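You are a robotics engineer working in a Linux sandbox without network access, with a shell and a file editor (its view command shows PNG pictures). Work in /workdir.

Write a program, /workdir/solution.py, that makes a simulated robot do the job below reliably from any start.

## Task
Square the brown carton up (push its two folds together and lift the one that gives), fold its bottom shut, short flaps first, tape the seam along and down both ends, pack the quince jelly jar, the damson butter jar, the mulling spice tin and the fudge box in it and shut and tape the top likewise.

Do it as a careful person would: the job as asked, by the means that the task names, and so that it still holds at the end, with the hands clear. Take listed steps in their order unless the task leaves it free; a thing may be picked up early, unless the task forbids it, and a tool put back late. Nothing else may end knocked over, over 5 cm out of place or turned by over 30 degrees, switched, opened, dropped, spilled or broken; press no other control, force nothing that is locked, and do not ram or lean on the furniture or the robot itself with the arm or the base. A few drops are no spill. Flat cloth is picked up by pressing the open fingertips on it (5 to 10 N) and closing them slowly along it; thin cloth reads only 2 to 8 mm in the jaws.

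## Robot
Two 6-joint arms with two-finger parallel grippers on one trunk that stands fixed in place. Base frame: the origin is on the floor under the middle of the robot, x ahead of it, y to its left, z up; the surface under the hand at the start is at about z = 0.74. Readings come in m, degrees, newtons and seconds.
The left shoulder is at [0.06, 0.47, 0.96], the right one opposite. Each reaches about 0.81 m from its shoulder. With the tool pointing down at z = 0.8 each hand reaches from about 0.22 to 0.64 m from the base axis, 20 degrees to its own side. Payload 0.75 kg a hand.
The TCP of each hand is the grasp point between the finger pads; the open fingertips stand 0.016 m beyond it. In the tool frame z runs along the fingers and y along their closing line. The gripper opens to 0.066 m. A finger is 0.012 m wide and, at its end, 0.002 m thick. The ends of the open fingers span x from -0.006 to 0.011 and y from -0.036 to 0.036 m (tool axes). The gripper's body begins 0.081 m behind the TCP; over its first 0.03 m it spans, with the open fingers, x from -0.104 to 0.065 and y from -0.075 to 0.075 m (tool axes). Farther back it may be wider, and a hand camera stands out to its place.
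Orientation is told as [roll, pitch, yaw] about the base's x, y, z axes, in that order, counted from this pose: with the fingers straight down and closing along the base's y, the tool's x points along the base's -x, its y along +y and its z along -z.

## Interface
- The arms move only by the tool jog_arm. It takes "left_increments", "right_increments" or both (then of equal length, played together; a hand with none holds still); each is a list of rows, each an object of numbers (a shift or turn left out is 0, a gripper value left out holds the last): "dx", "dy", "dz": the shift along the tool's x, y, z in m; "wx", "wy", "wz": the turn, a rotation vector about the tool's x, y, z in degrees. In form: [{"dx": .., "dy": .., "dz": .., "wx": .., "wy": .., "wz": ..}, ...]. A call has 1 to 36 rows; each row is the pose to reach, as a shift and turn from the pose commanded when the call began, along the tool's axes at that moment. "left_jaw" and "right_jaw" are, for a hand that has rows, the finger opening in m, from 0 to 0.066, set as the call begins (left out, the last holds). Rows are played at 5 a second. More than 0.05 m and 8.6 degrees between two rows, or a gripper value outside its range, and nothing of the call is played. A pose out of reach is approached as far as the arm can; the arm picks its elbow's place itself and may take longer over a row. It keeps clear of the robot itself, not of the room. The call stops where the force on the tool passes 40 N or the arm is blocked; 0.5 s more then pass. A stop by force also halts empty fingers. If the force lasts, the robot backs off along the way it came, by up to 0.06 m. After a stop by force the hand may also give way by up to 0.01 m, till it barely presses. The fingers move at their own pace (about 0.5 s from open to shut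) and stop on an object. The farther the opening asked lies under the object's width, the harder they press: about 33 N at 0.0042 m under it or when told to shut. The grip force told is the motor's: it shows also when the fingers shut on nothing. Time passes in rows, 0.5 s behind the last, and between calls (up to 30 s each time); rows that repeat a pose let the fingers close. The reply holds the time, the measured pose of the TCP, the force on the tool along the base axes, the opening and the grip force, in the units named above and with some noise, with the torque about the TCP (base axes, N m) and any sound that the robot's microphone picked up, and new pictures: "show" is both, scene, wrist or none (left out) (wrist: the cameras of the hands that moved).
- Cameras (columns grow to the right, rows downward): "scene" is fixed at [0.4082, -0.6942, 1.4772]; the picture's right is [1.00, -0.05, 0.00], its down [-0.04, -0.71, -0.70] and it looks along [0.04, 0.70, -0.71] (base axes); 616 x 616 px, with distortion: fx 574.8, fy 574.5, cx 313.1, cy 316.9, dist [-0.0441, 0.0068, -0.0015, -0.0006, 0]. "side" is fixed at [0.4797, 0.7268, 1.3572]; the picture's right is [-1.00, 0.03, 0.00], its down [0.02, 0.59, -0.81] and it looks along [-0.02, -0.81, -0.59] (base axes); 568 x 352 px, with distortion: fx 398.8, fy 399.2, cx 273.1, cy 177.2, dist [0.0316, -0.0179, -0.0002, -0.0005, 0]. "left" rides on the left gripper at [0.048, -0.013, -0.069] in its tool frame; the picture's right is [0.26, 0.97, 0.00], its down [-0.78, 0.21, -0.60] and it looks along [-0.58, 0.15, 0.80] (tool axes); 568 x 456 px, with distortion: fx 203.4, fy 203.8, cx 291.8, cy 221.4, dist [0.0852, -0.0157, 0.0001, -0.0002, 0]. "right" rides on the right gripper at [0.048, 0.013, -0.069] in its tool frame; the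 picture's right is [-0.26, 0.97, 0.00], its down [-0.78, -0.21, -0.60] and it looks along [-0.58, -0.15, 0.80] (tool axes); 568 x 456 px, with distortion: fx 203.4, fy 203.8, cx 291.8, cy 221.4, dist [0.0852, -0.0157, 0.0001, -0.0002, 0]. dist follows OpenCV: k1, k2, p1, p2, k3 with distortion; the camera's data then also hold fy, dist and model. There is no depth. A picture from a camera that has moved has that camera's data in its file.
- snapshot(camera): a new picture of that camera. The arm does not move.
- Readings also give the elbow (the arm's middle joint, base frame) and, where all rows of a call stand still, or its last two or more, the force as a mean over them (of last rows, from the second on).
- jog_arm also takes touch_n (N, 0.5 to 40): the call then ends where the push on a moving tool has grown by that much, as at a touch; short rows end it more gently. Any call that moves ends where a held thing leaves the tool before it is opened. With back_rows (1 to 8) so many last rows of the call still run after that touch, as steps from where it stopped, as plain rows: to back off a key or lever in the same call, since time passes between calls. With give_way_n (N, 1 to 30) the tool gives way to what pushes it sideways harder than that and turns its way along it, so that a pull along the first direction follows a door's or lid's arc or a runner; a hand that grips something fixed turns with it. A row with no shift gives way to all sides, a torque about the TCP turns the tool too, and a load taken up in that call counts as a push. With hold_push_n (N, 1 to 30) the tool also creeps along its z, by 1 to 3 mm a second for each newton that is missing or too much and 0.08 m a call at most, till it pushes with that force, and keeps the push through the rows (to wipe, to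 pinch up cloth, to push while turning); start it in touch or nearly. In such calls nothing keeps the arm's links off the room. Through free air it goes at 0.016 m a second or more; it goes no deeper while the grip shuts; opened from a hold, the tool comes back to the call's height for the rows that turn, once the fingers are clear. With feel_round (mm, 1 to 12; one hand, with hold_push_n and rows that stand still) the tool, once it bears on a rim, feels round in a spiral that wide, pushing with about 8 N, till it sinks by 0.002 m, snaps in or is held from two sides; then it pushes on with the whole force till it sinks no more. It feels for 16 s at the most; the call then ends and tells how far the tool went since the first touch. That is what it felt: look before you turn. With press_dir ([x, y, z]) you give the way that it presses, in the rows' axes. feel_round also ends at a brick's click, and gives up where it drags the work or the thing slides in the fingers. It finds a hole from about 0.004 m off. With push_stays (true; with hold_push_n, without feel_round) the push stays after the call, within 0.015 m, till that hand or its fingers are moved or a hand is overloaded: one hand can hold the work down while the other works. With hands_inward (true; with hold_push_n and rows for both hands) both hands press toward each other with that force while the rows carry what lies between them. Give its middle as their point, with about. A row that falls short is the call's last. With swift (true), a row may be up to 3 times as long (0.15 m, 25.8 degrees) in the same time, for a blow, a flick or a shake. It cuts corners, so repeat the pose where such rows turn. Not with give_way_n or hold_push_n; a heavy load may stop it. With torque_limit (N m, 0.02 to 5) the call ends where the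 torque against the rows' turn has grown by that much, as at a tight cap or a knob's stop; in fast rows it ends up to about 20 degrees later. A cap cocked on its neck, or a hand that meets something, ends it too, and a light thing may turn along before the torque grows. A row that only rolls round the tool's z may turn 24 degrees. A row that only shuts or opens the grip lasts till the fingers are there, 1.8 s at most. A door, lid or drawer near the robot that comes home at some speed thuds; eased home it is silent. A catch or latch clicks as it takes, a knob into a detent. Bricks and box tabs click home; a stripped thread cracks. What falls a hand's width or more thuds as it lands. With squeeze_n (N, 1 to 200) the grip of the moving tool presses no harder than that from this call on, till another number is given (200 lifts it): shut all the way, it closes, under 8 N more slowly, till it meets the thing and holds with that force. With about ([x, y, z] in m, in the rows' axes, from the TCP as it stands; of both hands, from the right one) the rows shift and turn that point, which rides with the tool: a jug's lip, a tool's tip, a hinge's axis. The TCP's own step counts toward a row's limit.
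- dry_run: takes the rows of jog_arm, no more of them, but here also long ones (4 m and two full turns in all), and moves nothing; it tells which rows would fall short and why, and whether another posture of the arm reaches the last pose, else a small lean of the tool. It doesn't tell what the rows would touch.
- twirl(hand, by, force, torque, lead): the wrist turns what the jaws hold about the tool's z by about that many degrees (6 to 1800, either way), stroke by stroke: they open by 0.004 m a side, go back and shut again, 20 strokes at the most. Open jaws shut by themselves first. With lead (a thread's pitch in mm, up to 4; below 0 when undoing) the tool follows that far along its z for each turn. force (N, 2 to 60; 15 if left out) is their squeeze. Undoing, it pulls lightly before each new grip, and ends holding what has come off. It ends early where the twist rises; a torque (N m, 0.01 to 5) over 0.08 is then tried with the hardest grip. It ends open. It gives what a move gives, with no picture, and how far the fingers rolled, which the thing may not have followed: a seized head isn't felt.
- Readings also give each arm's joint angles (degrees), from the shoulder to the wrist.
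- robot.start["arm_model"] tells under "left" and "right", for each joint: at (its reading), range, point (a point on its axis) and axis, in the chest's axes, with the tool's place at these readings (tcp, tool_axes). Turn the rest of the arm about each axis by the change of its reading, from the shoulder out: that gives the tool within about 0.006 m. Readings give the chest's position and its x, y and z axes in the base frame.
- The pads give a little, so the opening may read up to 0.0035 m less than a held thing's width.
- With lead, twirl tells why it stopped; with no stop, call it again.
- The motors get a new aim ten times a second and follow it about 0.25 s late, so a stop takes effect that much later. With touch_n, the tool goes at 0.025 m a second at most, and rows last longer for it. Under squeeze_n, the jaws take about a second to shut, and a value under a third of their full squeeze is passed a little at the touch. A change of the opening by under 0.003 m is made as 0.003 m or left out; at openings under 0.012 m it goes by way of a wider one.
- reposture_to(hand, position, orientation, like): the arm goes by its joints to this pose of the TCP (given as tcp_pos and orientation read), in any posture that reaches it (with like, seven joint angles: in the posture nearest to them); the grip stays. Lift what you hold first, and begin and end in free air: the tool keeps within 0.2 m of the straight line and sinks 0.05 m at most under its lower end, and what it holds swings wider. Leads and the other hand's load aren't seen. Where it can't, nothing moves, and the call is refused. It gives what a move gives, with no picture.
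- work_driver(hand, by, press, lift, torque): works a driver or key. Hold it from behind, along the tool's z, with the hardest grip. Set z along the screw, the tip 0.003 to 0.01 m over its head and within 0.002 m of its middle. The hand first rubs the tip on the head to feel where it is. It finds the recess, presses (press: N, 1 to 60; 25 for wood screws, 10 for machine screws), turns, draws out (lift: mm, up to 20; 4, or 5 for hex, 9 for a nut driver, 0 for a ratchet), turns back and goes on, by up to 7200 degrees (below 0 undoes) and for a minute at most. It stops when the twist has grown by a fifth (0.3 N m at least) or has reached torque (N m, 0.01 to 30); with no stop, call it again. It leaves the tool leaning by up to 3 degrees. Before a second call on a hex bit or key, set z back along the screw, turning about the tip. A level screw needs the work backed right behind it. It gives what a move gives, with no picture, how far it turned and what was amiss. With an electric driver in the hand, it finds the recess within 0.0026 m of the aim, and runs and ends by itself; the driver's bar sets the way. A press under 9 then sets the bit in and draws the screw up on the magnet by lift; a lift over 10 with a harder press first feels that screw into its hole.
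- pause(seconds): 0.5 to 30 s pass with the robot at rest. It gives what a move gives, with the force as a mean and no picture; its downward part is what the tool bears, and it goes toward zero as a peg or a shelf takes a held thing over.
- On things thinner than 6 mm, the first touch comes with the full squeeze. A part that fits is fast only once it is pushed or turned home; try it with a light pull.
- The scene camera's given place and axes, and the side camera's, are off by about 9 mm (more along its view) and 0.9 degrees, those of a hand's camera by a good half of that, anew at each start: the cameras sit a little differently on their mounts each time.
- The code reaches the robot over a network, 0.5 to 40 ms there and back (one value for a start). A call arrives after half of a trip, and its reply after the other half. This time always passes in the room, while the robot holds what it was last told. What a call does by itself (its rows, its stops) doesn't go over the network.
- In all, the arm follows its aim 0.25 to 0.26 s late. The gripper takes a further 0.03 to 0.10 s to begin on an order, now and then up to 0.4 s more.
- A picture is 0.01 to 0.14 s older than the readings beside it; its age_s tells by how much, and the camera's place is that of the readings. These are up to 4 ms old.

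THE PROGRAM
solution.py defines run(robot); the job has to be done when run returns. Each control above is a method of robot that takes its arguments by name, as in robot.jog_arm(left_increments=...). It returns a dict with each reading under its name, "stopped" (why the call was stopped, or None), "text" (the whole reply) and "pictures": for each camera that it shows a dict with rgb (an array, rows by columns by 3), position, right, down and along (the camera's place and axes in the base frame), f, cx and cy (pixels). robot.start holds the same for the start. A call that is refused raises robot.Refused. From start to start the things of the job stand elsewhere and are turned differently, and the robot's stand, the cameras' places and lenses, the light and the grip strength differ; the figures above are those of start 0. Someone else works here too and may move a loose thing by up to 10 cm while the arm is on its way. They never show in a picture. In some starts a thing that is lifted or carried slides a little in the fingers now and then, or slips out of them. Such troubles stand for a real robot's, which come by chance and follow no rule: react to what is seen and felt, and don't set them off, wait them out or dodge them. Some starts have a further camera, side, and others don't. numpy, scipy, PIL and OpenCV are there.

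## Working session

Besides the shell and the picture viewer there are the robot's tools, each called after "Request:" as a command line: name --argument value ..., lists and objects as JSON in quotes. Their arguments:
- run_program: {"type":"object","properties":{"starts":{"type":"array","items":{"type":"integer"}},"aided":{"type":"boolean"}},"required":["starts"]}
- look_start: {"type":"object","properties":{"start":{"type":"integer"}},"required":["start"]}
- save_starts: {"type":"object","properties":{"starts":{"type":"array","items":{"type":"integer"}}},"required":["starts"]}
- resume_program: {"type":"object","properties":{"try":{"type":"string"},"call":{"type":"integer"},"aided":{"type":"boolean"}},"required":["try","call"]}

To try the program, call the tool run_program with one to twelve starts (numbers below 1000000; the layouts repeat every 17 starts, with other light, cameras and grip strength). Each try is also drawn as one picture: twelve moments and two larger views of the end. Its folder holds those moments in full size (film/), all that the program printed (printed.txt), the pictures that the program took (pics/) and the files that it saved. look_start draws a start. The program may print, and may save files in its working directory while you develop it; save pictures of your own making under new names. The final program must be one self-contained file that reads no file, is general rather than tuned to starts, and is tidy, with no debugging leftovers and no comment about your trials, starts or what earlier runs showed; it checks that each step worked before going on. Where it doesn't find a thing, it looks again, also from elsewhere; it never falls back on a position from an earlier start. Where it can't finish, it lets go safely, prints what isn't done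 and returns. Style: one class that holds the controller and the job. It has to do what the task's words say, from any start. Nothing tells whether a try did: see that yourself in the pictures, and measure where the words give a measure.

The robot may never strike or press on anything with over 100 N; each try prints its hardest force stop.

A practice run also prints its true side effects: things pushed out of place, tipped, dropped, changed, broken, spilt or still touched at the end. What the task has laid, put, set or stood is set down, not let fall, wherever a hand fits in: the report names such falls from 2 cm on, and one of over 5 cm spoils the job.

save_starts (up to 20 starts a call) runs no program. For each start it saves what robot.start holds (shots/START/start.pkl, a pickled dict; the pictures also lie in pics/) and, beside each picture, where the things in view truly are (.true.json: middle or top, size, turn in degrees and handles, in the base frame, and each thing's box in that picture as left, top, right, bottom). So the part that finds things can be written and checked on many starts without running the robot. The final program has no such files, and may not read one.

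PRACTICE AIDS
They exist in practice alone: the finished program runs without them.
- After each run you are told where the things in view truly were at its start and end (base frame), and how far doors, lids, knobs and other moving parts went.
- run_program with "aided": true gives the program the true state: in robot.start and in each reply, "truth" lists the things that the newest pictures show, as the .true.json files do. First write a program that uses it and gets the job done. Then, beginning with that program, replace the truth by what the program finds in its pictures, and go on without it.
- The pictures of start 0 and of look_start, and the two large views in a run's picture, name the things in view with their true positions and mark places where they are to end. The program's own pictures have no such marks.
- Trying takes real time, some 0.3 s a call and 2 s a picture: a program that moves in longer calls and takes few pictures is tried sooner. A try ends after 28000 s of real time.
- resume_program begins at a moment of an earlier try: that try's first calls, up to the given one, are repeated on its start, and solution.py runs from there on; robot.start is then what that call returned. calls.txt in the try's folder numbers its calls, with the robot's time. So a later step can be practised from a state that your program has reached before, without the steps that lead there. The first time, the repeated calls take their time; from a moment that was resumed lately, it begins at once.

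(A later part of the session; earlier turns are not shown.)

```bash
cd /workdir; cat dev/lg.sh; W=175 dev/lg.sh 059_start0 3 | tail -22; W=200 dev/lg.sh 059_start0 5; grep -h "twist_left_flap" runs/05[79]*/out.txt | awk 'NR%4==0' | cut -c1-150
```

```text
#!/bin/bash
# lg.sh run-glob step [pattern]: the log from that step on
for d in /workdir/runs/$1; do echo "# $(basename $d)"; sed -n "/^=== $2 /,\$p" $d/out.txt | grep -E "${3:-.}" | grep -v -E '^ +(\^|~|self\.|File|try|steps|paths|return|raise)' | sed -E 's/ S\(/(/; s/fold_//; s/_flaps//; s/ t=[0-9.]+//; s/\[ +/[/g; s/  +/ /g; s/-0 /0 /g' | cut -c1-${W:-190}; done
[318] place:814(382,-30,792) A-1 t90 sk-1 F0 L-56 N0 R-55 |l e=[1 -1 -1] F=[-16 26 -1] w=44 dam[321 -29 784]t3
[319] place:815(382,-30,792) A-1 t90 sk-1 F0 L-56 N0 R-55 |l e=[1 -1 -2] F=[11 -16 0] w=64
[320] place:816(382,-30,792) A-1 t90 sk-1 F0 L-56 N0 R-55 |l e=[3 -1 0] F=[16 -15 3] w=64
 see(382,-30,792) A-1 t90 sk-1 F0 L-56 N0 R-55 fud[61 -16 17]t0 spi[-3 -35 21]t0 qui[-5 30 32]t0 dam[-61 1 35]t0
=== 13 slide the carton call=324 W=1831
[325] slide_to_top_place:841(382,-30,792) A-1 t90 sk-1 F0 L-56 N0 R-55 |l e=[0 0 -2] F=[10 -7 4] w=64 |r e=[-1 3 2] F=[-10 -14 -2] w=0
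 see(382,-30,792) A-1 t90 sk-1 F0 L-56 N0 R-55 fud[61 -16 17]t0 spi[-3 -35 21]t0 qui[-5 30 32]t0 dam[-61 1 35]t0
[330] slide_to_top_place:843(388,-36,792) A-3 t90 sk-1 F0 L-56 N0 R-54 |r e=[-4 5 6] F=[0 3 6] w=0
[331] slide_to_top_place:845(409,-140,792) A-43 t90 sk-1 F-1 L-56 N0 R-54 |r e=[2 5 4] F=[9 10 -3] w=0
[332] slide_to_top_place:846(409,-141,792) A-43 t90 sk-1 F-2 L-56 N0 R-54 |r e=[2 2 -4] F=[1 0 -7] w=0
[333] raise_long:858(409,-141,792) A-43 t90 sk-1 F-2 L-56 N0 R-54 |l e=[2 1 1] F=[-16 8 0] w=20 |r e=[3 0 -2] F=[10 2 -2] w=20
 see(409,-141,792) A-43 t90 sk-1 F-2 L-56 N0 R-54 fud[60 -16 17]t0 spi[-4 -35 21]t0 qui[-5 31 32]t0 dam[-62 1 35]t0
[338] raise_long:860(409,-140,792) A-43 t90 sk-1 F-2 L34 N0 R36 |l e=[8 5 1] F=[1 5 1] w=19 |r e=[0 1 0] F=[-9 -7 4] w=20
[339] raise_long:861(409,-140,792) A-43 t90 sk-1 F-2 L7 N0 R7 |l e=[1 -1 -8] F=[-7 5 -7] w=20 |r e=[1 0 -1] F=[11 5 -4] w=20
=== 14 fold the top shut call=339 W=1908
 see(409,-140,792) A-43 t90 sk-1 F-2 L7 N0 R7 fud[61 -16 17]t0 spi[-4 -36 21]t0 qui[-5 30 32]t0 dam[-61 1 35]t0
[344] short:527(409,-140,792) A-43 t90 sk-1 F-2 L7 N0 R7 |l e=[2 -2 -2] F=[4 -13 -5] w=40 |r e=[-1 1 -1] F=[0 -1 4] w=66
 see(409,-140,792) A-43 t90 sk-1 F-2 L7 N0 R7 fud[61 -16 17]t0 qui[-5 30 32]t0 dam[-61 1 35]t0
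[349] short:530(394,-124,792) A-43 t90 sk-1 F1 L7 N0 R7 |l e=[0 0 0] F=[-3 5 0] w=40 |r e=[0 0 0] F=[-4 -6 0] w=61 STOP stopped in row 16 (right hand): the force on the tool p
=== FAILED 
 left=(self.at(-0.135, 0, -0.01), left_axes), step=0.02)
RuntimeError: the right arm was blocked
# 059_start0
=== 5 lay the tape call=152 W=904
[153] lay_tape:649(408,-132,866) A-13 t90 sk1 F90 L90 N90 R90 |r e=[0 1 5] F=[9 4 1] w=22 roller[144 -2 -49] l14 s-1
[154] lay_tape:650(408,-132,866) A-13 t90 sk1 F90 L90 N90 R90 |r e=[9 -9 5] F=[24 6 -3] w=22 roller[132 -1 -48] l21 s2
[155] lay_tape:651(408,-132,866) A-13 t90 sk1 F90 L90 N90 R90 |r e=[0 -3 20] F=[13 6 8] w=22 HEARD rip,rip,rip roller[64 8 15] l14 s3
 gun_error [-3. -2. -7.] [-2. 2.]
[160] lay_tape:655(408,-132,866) A-13 t90 sk1 F90 L90 N90 R90 |l e=[0 2 -6] F=[0 4 -8] w=66 roller[61 8 15] l13 s3
[161] lay_tape:656(408,-132,866) A-13 t90 sk1 F90 L90 N90 R90 |l e=[0 0 2] F=[4 -3 5] w=66 roller[61 8 15] l13 s3
[162] lay_tape:657(408,-132,866) A-13 t90 sk1 F90 L90 N90 R90 |l e=[5 -10 42] F=[11 -12 23] w=40 roller[60 7 15] l13 s3
[163] lay_tape:658(408,-132,866) A-13 t90 sk1 F90 L90 N90 R90 |r e=[1 -3 24] F=[10 6 11] w=22 HEARD rip roller[-4 -1 15] l14 s0
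[164] lay_tape:659(408,-132,866) A-13 t90 sk1 F90 L90 N90 R90 |r e=[1 -3 24] F=[7 6 12] w=22 HEARD rip,rip roller[-86 -2 14] l16 s0
[165] lay_tape:662(408,-132,866) A-13 t90 sk1 F90 L90 N90 R90 |r e=[3 -3 24] F=[6 7 12] w=22 roller[-95 -2 15] l18 s0
[166] lay_tape:662(408,-132,866) A-13 t90 sk1 F90 L90 N90 R90 |r e=[2 -4 24] F=[7 6 12] w=22 roller[-100 -3 15] l19 s0
[167] lay_tape:662(408,-132,866) A-13 t90 sk1 F90 L90 N90 R90 |r e=[-1 -4 18] F=[1 1 -1] w=22 roller[-118 -7 8] l16 s-1
[168] lay_tape:665(408,-132,866) A-13 t90 sk1 F90 L90 N90 R90 |r e=[-9 5 1] F=[-6 4 3] w=26 HEARD snap,rip,snap,rip,snap,rip roller[-128 2 -96] l55 s7
[169] lay_tape:667(408,-132,866) A-13 t90 sk1 F90 L90 N90 R90 |r e=[-9 6 4] F=[-9 2 -9] w=25 roller[-138 -7 -82] l40 s2
[170] lay_tape:668(408,-132,866) A-13 t90 sk1 F90 L90 N90 R90 |r e=[-7 5 6] F=[-7 3 -9] w=25 roller[-151 -15 -74] l30 s-1
[171] lay_tape:669(408,-132,866) A-13 t90 sk1 F90 L90 N90 R90 |r e=[1 0 0] F=[2 2 -11] w=22 roller[-164 -10 -50] l31 s-1
[172] lay_tape:670(408,-132,866) A-13 t90 sk1 F90 L90 N90 R90 |l e=[0 -1 -4] F=[0 1 -8] w=40 |r e=[3 0 -2] F=[-8 -2 -14] w=22 HEARD snap roller[-23 -180 74] l13 s-3
=== 6 put the gun back call=176 W=1094
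[178] put_gun_back:631(408,-132,866) A-13 t90 sk1 F90 L90 N90 R90 |r e=[-1 1 -1] F=[-22 6 -11] w=22 G[0.624, -0.569, 0.959] y-6.0 t47
[179] put_gun_back:633(408,-132,866) A-13 t90 sk1 F90 L90 N90 R90 |r e=[2 1 0] F=[2 -1 4] w=22 G[0.552, -0.563, 0.77] y-5.0 t2
[180] put_gun_back:635(408,-132,866) A-13 t90 sk1 F90 L90 N90 R90 |r e=[3 1 0] F=[6 -2 0] w=66
[181] put_gun_back:636(408,-132,866) A-13 t90 sk1 F90 L90 N90 R90 |r e=[5 0 -3] F=[0 0 -7] w=66
 gun [0.552, -0.564, 0.769] -5.0 0
=== 7 turn it over call=183 W=1149
[185] turn_over:706(408,-132,866) A-13 t90 sk1 F90 L90 N90 R90 |r e=[1 1 -3] F=[2 0 -4] w=66
 see(408,-132,866) A-13 t90 sk1 F90 L90 N90 R90 
[190] slide_to_lane:714(408,-132,866) A-13 t90 sk1 F90 L90 N90 R90 |l e=[0 1 -1] F=[-17 13 -2] w=66 |r e=[1 -1 -1] F=[-2 0 3] w=66
 see(408,-132,866) A-13 t90 sk1 F90 L90 N90 R90 
[195] slide_to_lane:716(408,-132,866) A-13 t90 sk1 F90 L90 N90 R90 |l e=[-2 1 -2] F=[-14 14 3] w=66 |r e=[3 -1 1] F=[-9 -4 3] w=66
[196] squeeze:689(408,-131,867) A-14 t90 sk1 F90 L90 N90 R90 |l e=[3 4 -3] F=[-14 18 2] w=66 |r e=[3 -4 -1] F=[-10 -9 3] w=66
[197] slide_to_lane:720(421,-132,866) A-1 t90 sk1 F90 L90 N90 R90 |l e=[3 4 -5] F=[16 -11 -5] w=66 |r e=[2 -2 -1] F=[-11 -4 3] w=66
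[198] slide_to_lane:722(421,-133,866) A-1 t90 sk1 F90 L90 N90 R90 |l e=[2 1 -2] F=[3 -2 4] w=66 |r e=[1 -1 -1] F=[2 0 4] w=66
[199] slide_to_lane:723(421,-133,866) A-1 t90 sk1 F90 L90 N90 R90 |l e=[0 0 -5] F=[12 -12 -8] w=66 |r e=[1 1 -1] F=[4 2 0] w=66
 see(421,-133,866) A-1 t90 sk1 F90 L90 N90 R90 
[204] roll_over:732(421,-133,866) A-1 t90 sk1 F90 L90 N90 R90 |l e=[0 1 0] F=[-12 9 7] w=40 |r e=[2 0 0] F=[-9 0 5] w=40
[205] squeeze:689(420,-134,866) A-1 t90 sk1 F90 L90 N90 R90 |l e=[1 2 1] F=[-12 12 6] w=40 |r e=[1 1 0] F=[-8 -2 6] w=40
[206] squeeze:689(423,-135,866) A-2 t90 sk1 F90 L90 N90 R90 |l e=[5 4 1] F=[-13 17 8] w=40 |r e=[2 -3 0] F=[-8 -8 8] w=40
[207] squeeze:689(426,-136,866) A-2 t90 sk1 F90 L90 N90 R90 |l e=[8 7 1] F=[-15 25 8] w=40 |r e=[5 -7 0] F=[-9 -14 8] w=40
[208] roll_over:735(376,-136,943) A0 t93 sk1 F90 L90 N90 R90 |l e=[9 6 -10] F=[12 -3 -10] w=40 |r e=[7 -6 -3] F=[10 -10 -8] w=40
[209] roll_over:737(378,-133,939) A3 t98 sk-2 F0 L0 R1 |l e=[17 10 -9] F=[16 0 -10] w=41 |r e=[0 -4 -4] F=[8 -10 -8] w=40
[210] roll_over:738(382,-132,799) A1 t93 sk-1 F0 L0 N0 R1 |l e=[18 9 2] F=[-5 19 11] w=40 |r e=[-1 -4 -1] F=[-9 -15 8] w=40
[211] roll_over:740(382,-134,792) A-1 t90 sk-1 F0 L0 N0 R1 |l e=[2 0 -3] F=[9 -9 -11] w=40 |r e=[1 1 -3] F=[8 1 -10] w=40
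[212] roll_over:741(382,-134,792) A-1 t90 sk-1 F0 L0 N0 R1 |l e=[-3 1 -3] F=[-2 2 -8] w=66 |r e=[1 1 -3] F=[0 2 -7] w=66
 see(382,-134,792) A-1 t90 sk-1 F0 L0 N0 R1 
[217] turn_over:710(382,-134,792) A-1 t90 sk-1 F0 L0 N0 R1 |l e=[-2 -1 -4] F=[-1 1 -8] w=66
=== 8 spread the top flaps call=217 W=1331
[218] spread:753(382,-134,792) A-1 t90 sk-1 F0 L0 N0 R1 |l e=[1 2 1] F=[-15 21 -4] w=66 |r e=[0 1 -1] F=[-9 -7 -1] w=66
 see(382,-134,792) A-1 t90 sk-1 F0 L0 N0 R1 
[223] spread:755(380,-128,792) A-1 t90 sk-2 F0 L-112 N0 R-109 |l e=[-2 -5 9] F=[-13 16 8] w=66 |r e=[1 -1 2] F=[0 -1 10] w=66
[224] spread:757(380,-127,792) A-1 t90 sk-1 F0 L-56 N0 R-55 |l e=[0 0 -1] F=[-4 4 -7] w=66 |r e=[0 -1 -2] F=[0 1 -7] w=66
[225] spread:758(380,-127,792) A-1 t90 sk-1 F0 L-56 N0 R-55 |l e=[-1 -2 -2] F=[15 -14 6] w=66 |r e=[0 0 -1] F=[12 0 -1] w=66
 see(380,-127,792) A-1 t90 sk-1 F0 L-56 N0 R-55 
=== 9 pack the fudge box call=229 W=1392
[230] pick:782(380,-127,792) A-1 t90 sk-1 F0 L-56 N0 R-55 |l e=[-1 0 1] F=[-15 8 -1] w=66
[233] pick:784(380,-127,792) A-1 t90 sk-1 F0 L-56 N0 R-55 |l e=[0 0 1] F=[4 -3 5] w=66
[236] pick:786(380,-127,792) A-1 t90 sk-1 F0 L-56 N0 R-55 |l e=[1 0 3] F=[4 -4 5] w=66
[237] pick:787(380,-127,792) A-1 t90 sk-1 F0 L-56 N0 R-55 |l e=[1 1 1] F=[-5 3 3] w=50
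[238] pick:788(380,-127,792) A-1 t90 sk-1 F0 L-56 N0 R-55 |l e=[0 1 -7] F=[-2 0 -9] w=50 fud[513 228 923]t0
[239] shift_sideways:767(380,-127,792) A-1 t90 sk-1 F0 N0 R-55 |r e=[2 -1 -1] F=[-7 -2 6] w=66 fud[513 227 925]t0
[240] shift_sideways:769(384,-30,792) A-1 t90 sk-1 F0 N0 R-55 |r e=[2 -1 0] F=[-8 -6 6] w=66 fud[514 227 926]t0
[241] shift_sideways:770(384,-30,792) A-1 t90 sk-1 F0 L-56 N0 R-55 |r e=[0 2 0] F=[0 0 -8] w=66 fud[514 227 927]t0
 see(384,-30,792) A-1 t90 sk-1 F0 L-56 N0 R-55 
[246] place:811(384,-30,792) A-1 t90 sk-1 F0 L-56 N0 R-55 |l e=[-1 1 -3] F=[14 -12 -1] w=50 fud[385 111 935]t8
 see(384,-30,792) A-1 t90 sk-1 F0 L-56 N0 R-55 
[251] place:813(384,-30,792) A-1 t90 sk-1 F0 L-56 N0 R-55 |l e=[-3 0 -2] F=[-13 21 -1] w=50 fud[437 -50 824]t22
[252] place:814(384,-30,792) A-1 t90 sk-1 F0 L-56 N0 R-55 |l e=[-1 3 -3] F=[-13 23 2] w=50 fud[438 -47 777]t22
[253] place:815(382,-30,792) A-1 t90 sk-1 F0 L-56 N0 R-55 |l e=[-1 3 -2] F=[-2 2 0] w=63
[254] place:816(382,-30,792) A-1 t90 sk-1 F0 L-56 N0 R-55 |l e=[-1 -2 -1] F=[12 -11 1] w=63
 see(382,-30,792) A-1 t90 sk-1 F0 L-56 N0 R-55 fud[61 -16 17]t0
=== 10 pack the tin call=258 W=1546
[259] pick:782(382,-30,792) A-1 t90 sk-1 F0 L-56 N0 R-55 |l e=[1 -2 0] F=[-15 3 -3] w=66
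[262] pick:784(382,-30,792) A-1 t90 sk-1 F0 L-56 N0 R-55 |l e=[-1 -1 3] F=[3 -2 5] w=66
[265] pick:786(382,-30,792) A-1 t90 sk-1 F0 L-56 N0 R-55 |l e=[0 0 2] F=[5 -2 5] w=66
[266] pick:787(382,-30,792) A-1 t90 sk-1 F0 L-56 N0 R-55 |l e=[0 0 1] F=[4 -1 8] w=51
[267] pick:788(382,-30,792) A-1 t90 sk-1 F0 L-56 N0 R-55 |l e=[-3 3 -8] F=[-2 0 -9] w=51 spi[513 321 913]t2
[268] place:811(382,-30,792) A-1 t90 sk-1 F0 L-56 N0 R-55 |l e=[0 -2 -2] F=[-12 10 -4] w=51 spi[385 106 933]t9
 see(382,-30,792) A-1 t90 sk-1 F0 L-56 N0 R-55 fud[61 -16 17]t0
[273] place:813(382,-30,792) A-1 t90 sk-1 F0 L-56 N0 R-55 |l e=[-2 1 -1] F=[-15 24 -1] w=51 spi[376 -66 821]t4
[274] place:814(382,-30,792) A-1 t90 sk-1 F0 L-56 N0 R-55 |l e=[1 1 -1] F=[-16 24 0] w=51
[275] place:815(382,-30,792) A-1 t90 sk-1 F0 L-56 N0 R-55 |l e=[0 1 -2] F=[1 -2 0] w=63
[276] place:816(382,-30,792) A-1 t90 sk-1 F0 L-56 N0 R-55 |l e=[1 0 1] F=[12 -12 0] w=63
 see(382,-30,792) A-1 t90 sk-1 F0 L-56 N0 R-55 fud[61 -16 17]t0 spi[-3 -35 21]t0
=== 11 pack the quince jar call=280 W=1630
[281] pick:782(382,-30,792) A-1 t90 sk-1 F0 L-56 N0 R-55 |l e=[-1 -1 2] F=[-29 7 -9] w=66
[284] pick:784(382,-30,792) A-1 t90 sk-1 F0 L-56 N0 R-55 |l e=[-1 2 1] F=[11 -4 5] w=66
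[287] pick:786(382,-30,792) A-1 t90 sk-1 F0 L-56 N0 R-55 |l e=[-1 2 1] F=[1 0 4] w=66
[288] pick:787(382,-30,792) A-1 t90 sk-1 F0 L-56 N0 R-55 |l e=[-1 2 0] F=[-14 4 2] w=45
[289] pick:788(382,-30,792) A-1 t90 sk-1 F0 L-56 N0 R-55 |l e=[-2 1 -5] F=[-28 7 -9] w=45 qui[615 315 907]t0
[290] place:811(382,-30,792) A-1 t90 sk-1 F0 L-56 N0 R-55 |l e=[-1 1 -5] F=[15 -15 1] w=45 qui[384 106 943]t9
 see(382,-30,792) A-1 t90 sk-1 F0 L-56 N0 R-55 fud[61 -16 17]t0 spi[-3 -35 21]t0
[295] place:813(382,-30,792) A-1 t90 sk-1 F0 L-56 N0 R-55 |l e=[-1 1 -3] F=[2 -2 3] w=45 qui[378 -1 831]t4
[296] place:814(382,-30,792) A-1 t90 sk-1 F0 L-56 N0 R-55 |l e=[0 1 -2] F=[-15 21 -2] w=45
[297] place:815(382,-30,792) A-1 t90 sk-1 F0 L-56 N0 R-55 |l e=[0 0 -3] F=[7 -10 1] w=63
[298] place:816(382,-30,792) A-1 t90 sk-1 F0 L-56 N0 R-55 |l e=[1 -3 -2] F=[13 -13 4] w=63
 see(382,-30,792) A-1 t90 sk-1 F0 L-56 N0 R-55 fud[61 -16 17]t0 spi[-3 -35 21]t0 qui[-5 30 32]t0
=== 12 pack the damson jar call=302 W=1730
[303] pick:782(382,-30,792) A-1 t90 sk-1 F0 L-56 N0 R-55 |l e=[-1 1 1] F=[-16 6 -2] w=66
[306] pick:784(382,-30,792) A-1 t90 sk-1 F0 L-56 N0 R-55 |l e=[2 2 0] F=[6 -4 5] w=66
[309] pick:786(382,-30,792) A-1 t90 sk-1 F0 L-56 N0 R-55 |l e=[2 2 2] F=[7 -3 5] w=66
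[310] pick:787(382,-30,792) A-1 t90 sk-1 F0 L-56 N0 R-55 |l e=[1 2 1] F=[-3 1 6] w=44
[311] pick:788(382,-30,792) A-1 t90 sk-1 F0 L-56 N0 R-55 |l e=[-2 2 -8] F=[-25 10 -9] w=44 dam[611 226 902]t1
[312] place:811(382,-30,792) A-1 t90 sk-1 F0 L-56 N0 R-55 |l e=[1 1 -5] F=[16 -14 -1] w=44 dam[389 108 941]t6
 see(382,-30,792) A-1 t90 sk-1 F0 L-56 N0 R-55 fud[61 -16 17]t0 spi[-3 -35 21]t0 qui[-5 30 32]t0
[317] place:813(382,-30,792) A-1 t90 sk-1 F0 L-56 N0 R-55 |l e=[1 0 -1] F=[-14 26 -4] w=44 dam[321 -30 830]t1
[318] place:814(382,-30,792) A-1 t90 sk-1 F0 L-56 N0 R-55 |l e=[1 -1 -1] F=[-16 26 -1] w=44 dam[321 -29 784]t3
[319] place:815(382,-30,792) A-1 t90 sk-1 F0 L-56 N0 R-55 |l e=[1 -1 -2] F=[11 -16 0] w=64
[320] place:816(382,-30,792) A-1 t90 sk-1 F0 L-56 N0 R-55 |l e=[3 -1 0] F=[16 -15 3] w=64
 see(382,-30,792) A-1 t90 sk-1 F0 L-56 N0 R-55 fud[61 -16 17]t0 spi[-3 -35 21]t0 qui[-5 30 32]t0 dam[-61 1 35]t0
=== 13 slide the carton call=324 W=1831
[325] slide_to_top_place:841(382,-30,792) A-1 t90 sk-1 F0 L-56 N0 R-55 |l e=[0 0 -2] F=[10 -7 4] w=64 |r e=[-1 3 2] F=[-10 -14 -2] w=0
 see(382,-30,792) A-1 t90 sk-1 F0 L-56 N0 R-55 fud[61 -16 17]t0 spi[-3 -35 21]t0 qui[-5 30 32]t0 dam[-61 1 35]t0
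[330] slide_to_top_place:843(388,-36,792) A-3 t90 sk-1 F0 L-56 N0 R-54 |r e=[-4 5 6] F=[0 3 6] w=0
[331] slide_to_top_place:845(409,-140,792) A-43 t90 sk-1 F-1 L-56 N0 R-54 |r e=[2 5 4] F=[9 10 -3] w=0
[332] slide_to_top_place:846(409,-141,792) A-43 t90 sk-1 F-2 L-56 N0 R-54 |r e=[2 2 -4] F=[1 0 -7] w=0
[333] raise_long:858(409,-141,792) A-43 t90 sk-1 F-2 L-56 N0 R-54 |l e=[2 1 1] F=[-16 8 0] w=20 |r e=[3 0 -2] F=[10 2 -2] w=20
 see(409,-141,792) A-43 t90 sk-1 F-2 L-56 N0 R-54 fud[60 -16 17]t0 spi[-4 -35 21]t0 qui[-5 31 32]t0 dam[-62 1 35]t0
[338] raise_long:860(409,-140,792) A-43 t90 sk-1 F-2 L34 N0 R36 |l e=[8 5 1] F=[1 5 1] w=19 |r e=[0 1 0] F=[-9 -7 4] w=20
[339] raise_long:861(409,-140,792) A-43 t90 sk-1 F-2 L7 N0 R7 |l e=[1 -1 -8] F=[-7 5 -7] w=20 |r e=[1 0 -1] F=[11 5 -4] w=20
=== 14 fold the top shut call=339 W=1908
 see(409,-140,792) A-43 t90 sk-1 F-2 L7 N0 R7 fud[61 -16 17]t0 spi[-4 -36 21]t0 qui[-5 30 32]t0 dam[-61 1 35]t0
[344] short:527(409,-140,792) A-43 t90 sk-1 F-2 L7 N0 R7 |l e=[2 -2 -2] F=[4 -13 -5] w=40 |r e=[-1 1 -1] F=[0 -1 4] w=66
 see(409,-140,792) A-43 t90 sk-1 F-2 L7 N0 R7 fud[61 -16 17]t0 qui[-5 30 32]t0 dam[-61 1 35]t0
[349] short:530(394,-124,792) A-43 t90 sk-1 F1 L7 N0 R7 |l e=[0 0 0] F=[-3 5 0] w=40 |r e=[0 0 0] F=[-4 -6 0] w=61 STOP stopped in row 16 (right hand): the force on the tool passed its limit at 40 N (
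=== FAILED 
 left=(self.at(-0.135, 0, -0.01), left_axes), step=0.02)
RuntimeError: the right arm was blocked
[103] twist_left_flap:540 t=106.6 S(400,-122,866) A-20 t90 sk3 F102 L57 N104 R-3 |l e=[10  7 14] F=[-3 26 13] w=6
[116] twist_left_flap:540 t=117.2 S(386,-108,866) A-19 t89 sk1 F95 L61 N113 R-4 |l e=[-1 -1 11] F=[-1 18 10] w=4
    self.twist_left_flap()
[125] twist_left_flap:539 t=125.8 S(377,-122,866) A-26 t90 sk2 F100 L0 N102 R-2 |l e=[-1 -1 -1] F=[-2 10  2] w=0
[106] twist_left_flap:538 t=102.8 S(461,-136,866) A-10 t90 sk11 F22 L-2 N-2 R0 |l e=[-14  -4   1] F=[-18  24   4] w=49
[91] twist_left_flap:535 t=94.6 S(362,-115,866) A55 t90 sk54 F1 L-4 N1 R0 |l e=[ 0  1 -4] F=[ -1 -15  -6] w=50
[100] twist_left_flap:538 t=100.5 S(396,-120,866) A-22 t90 sk2 F96 L-2 N109 R-3 |l e=[1 0 0] F=[-4 13  2] w=50
[97] twist_left_flap:538 t=97.4 S(390,-118,866) A-18 t90 sk1 F100 L1 N107 R-2 |l e=[-1  1 -1] F=[-3 13  3] w=50
[95] twist_left_flap:538 t=97.0 S(420,-120,866) A-21 t90 sk2 F107 L0 N100 R-2 |l e=[0 0 0] F=[-4 12  3] w=50
[106] twist_left_flap:550 t=112.2 S(402,-126,866) A-17 t90 sk2 F94 L-1 N104 R-2 |l e=[-2  1 -1] F=[-3 14  2] w=50
[93] twist_left_flap:550 t=98.2 S(393,-122,866) A-15 t90 sk2 F102 L-1 N101 R-1 |l e=[0 0 1] F=[-4 15  3] w=50
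[107] twist_left_flap:550 t=110.1 S(363,-122,866) A-22 t90 sk2 F105 L-1 N92 R-0 |l e=[0 1 0] F=[-3 12  3] w=50
[106] twist_left_flap:550 t=108.3 S(384,-126,866) A-18 t90 sk1 F74 L-1 N110 R-3 |l e=[-1  0  0] F=[-3 14  4] w=50
[111] twist_left_flap:550 t=113.9 S(352,-106,866) A-18 t90 sk3 F107 L0 N78 R-4 |l e=[-2 -2 -1] F=[-3 14  2] w=50
```

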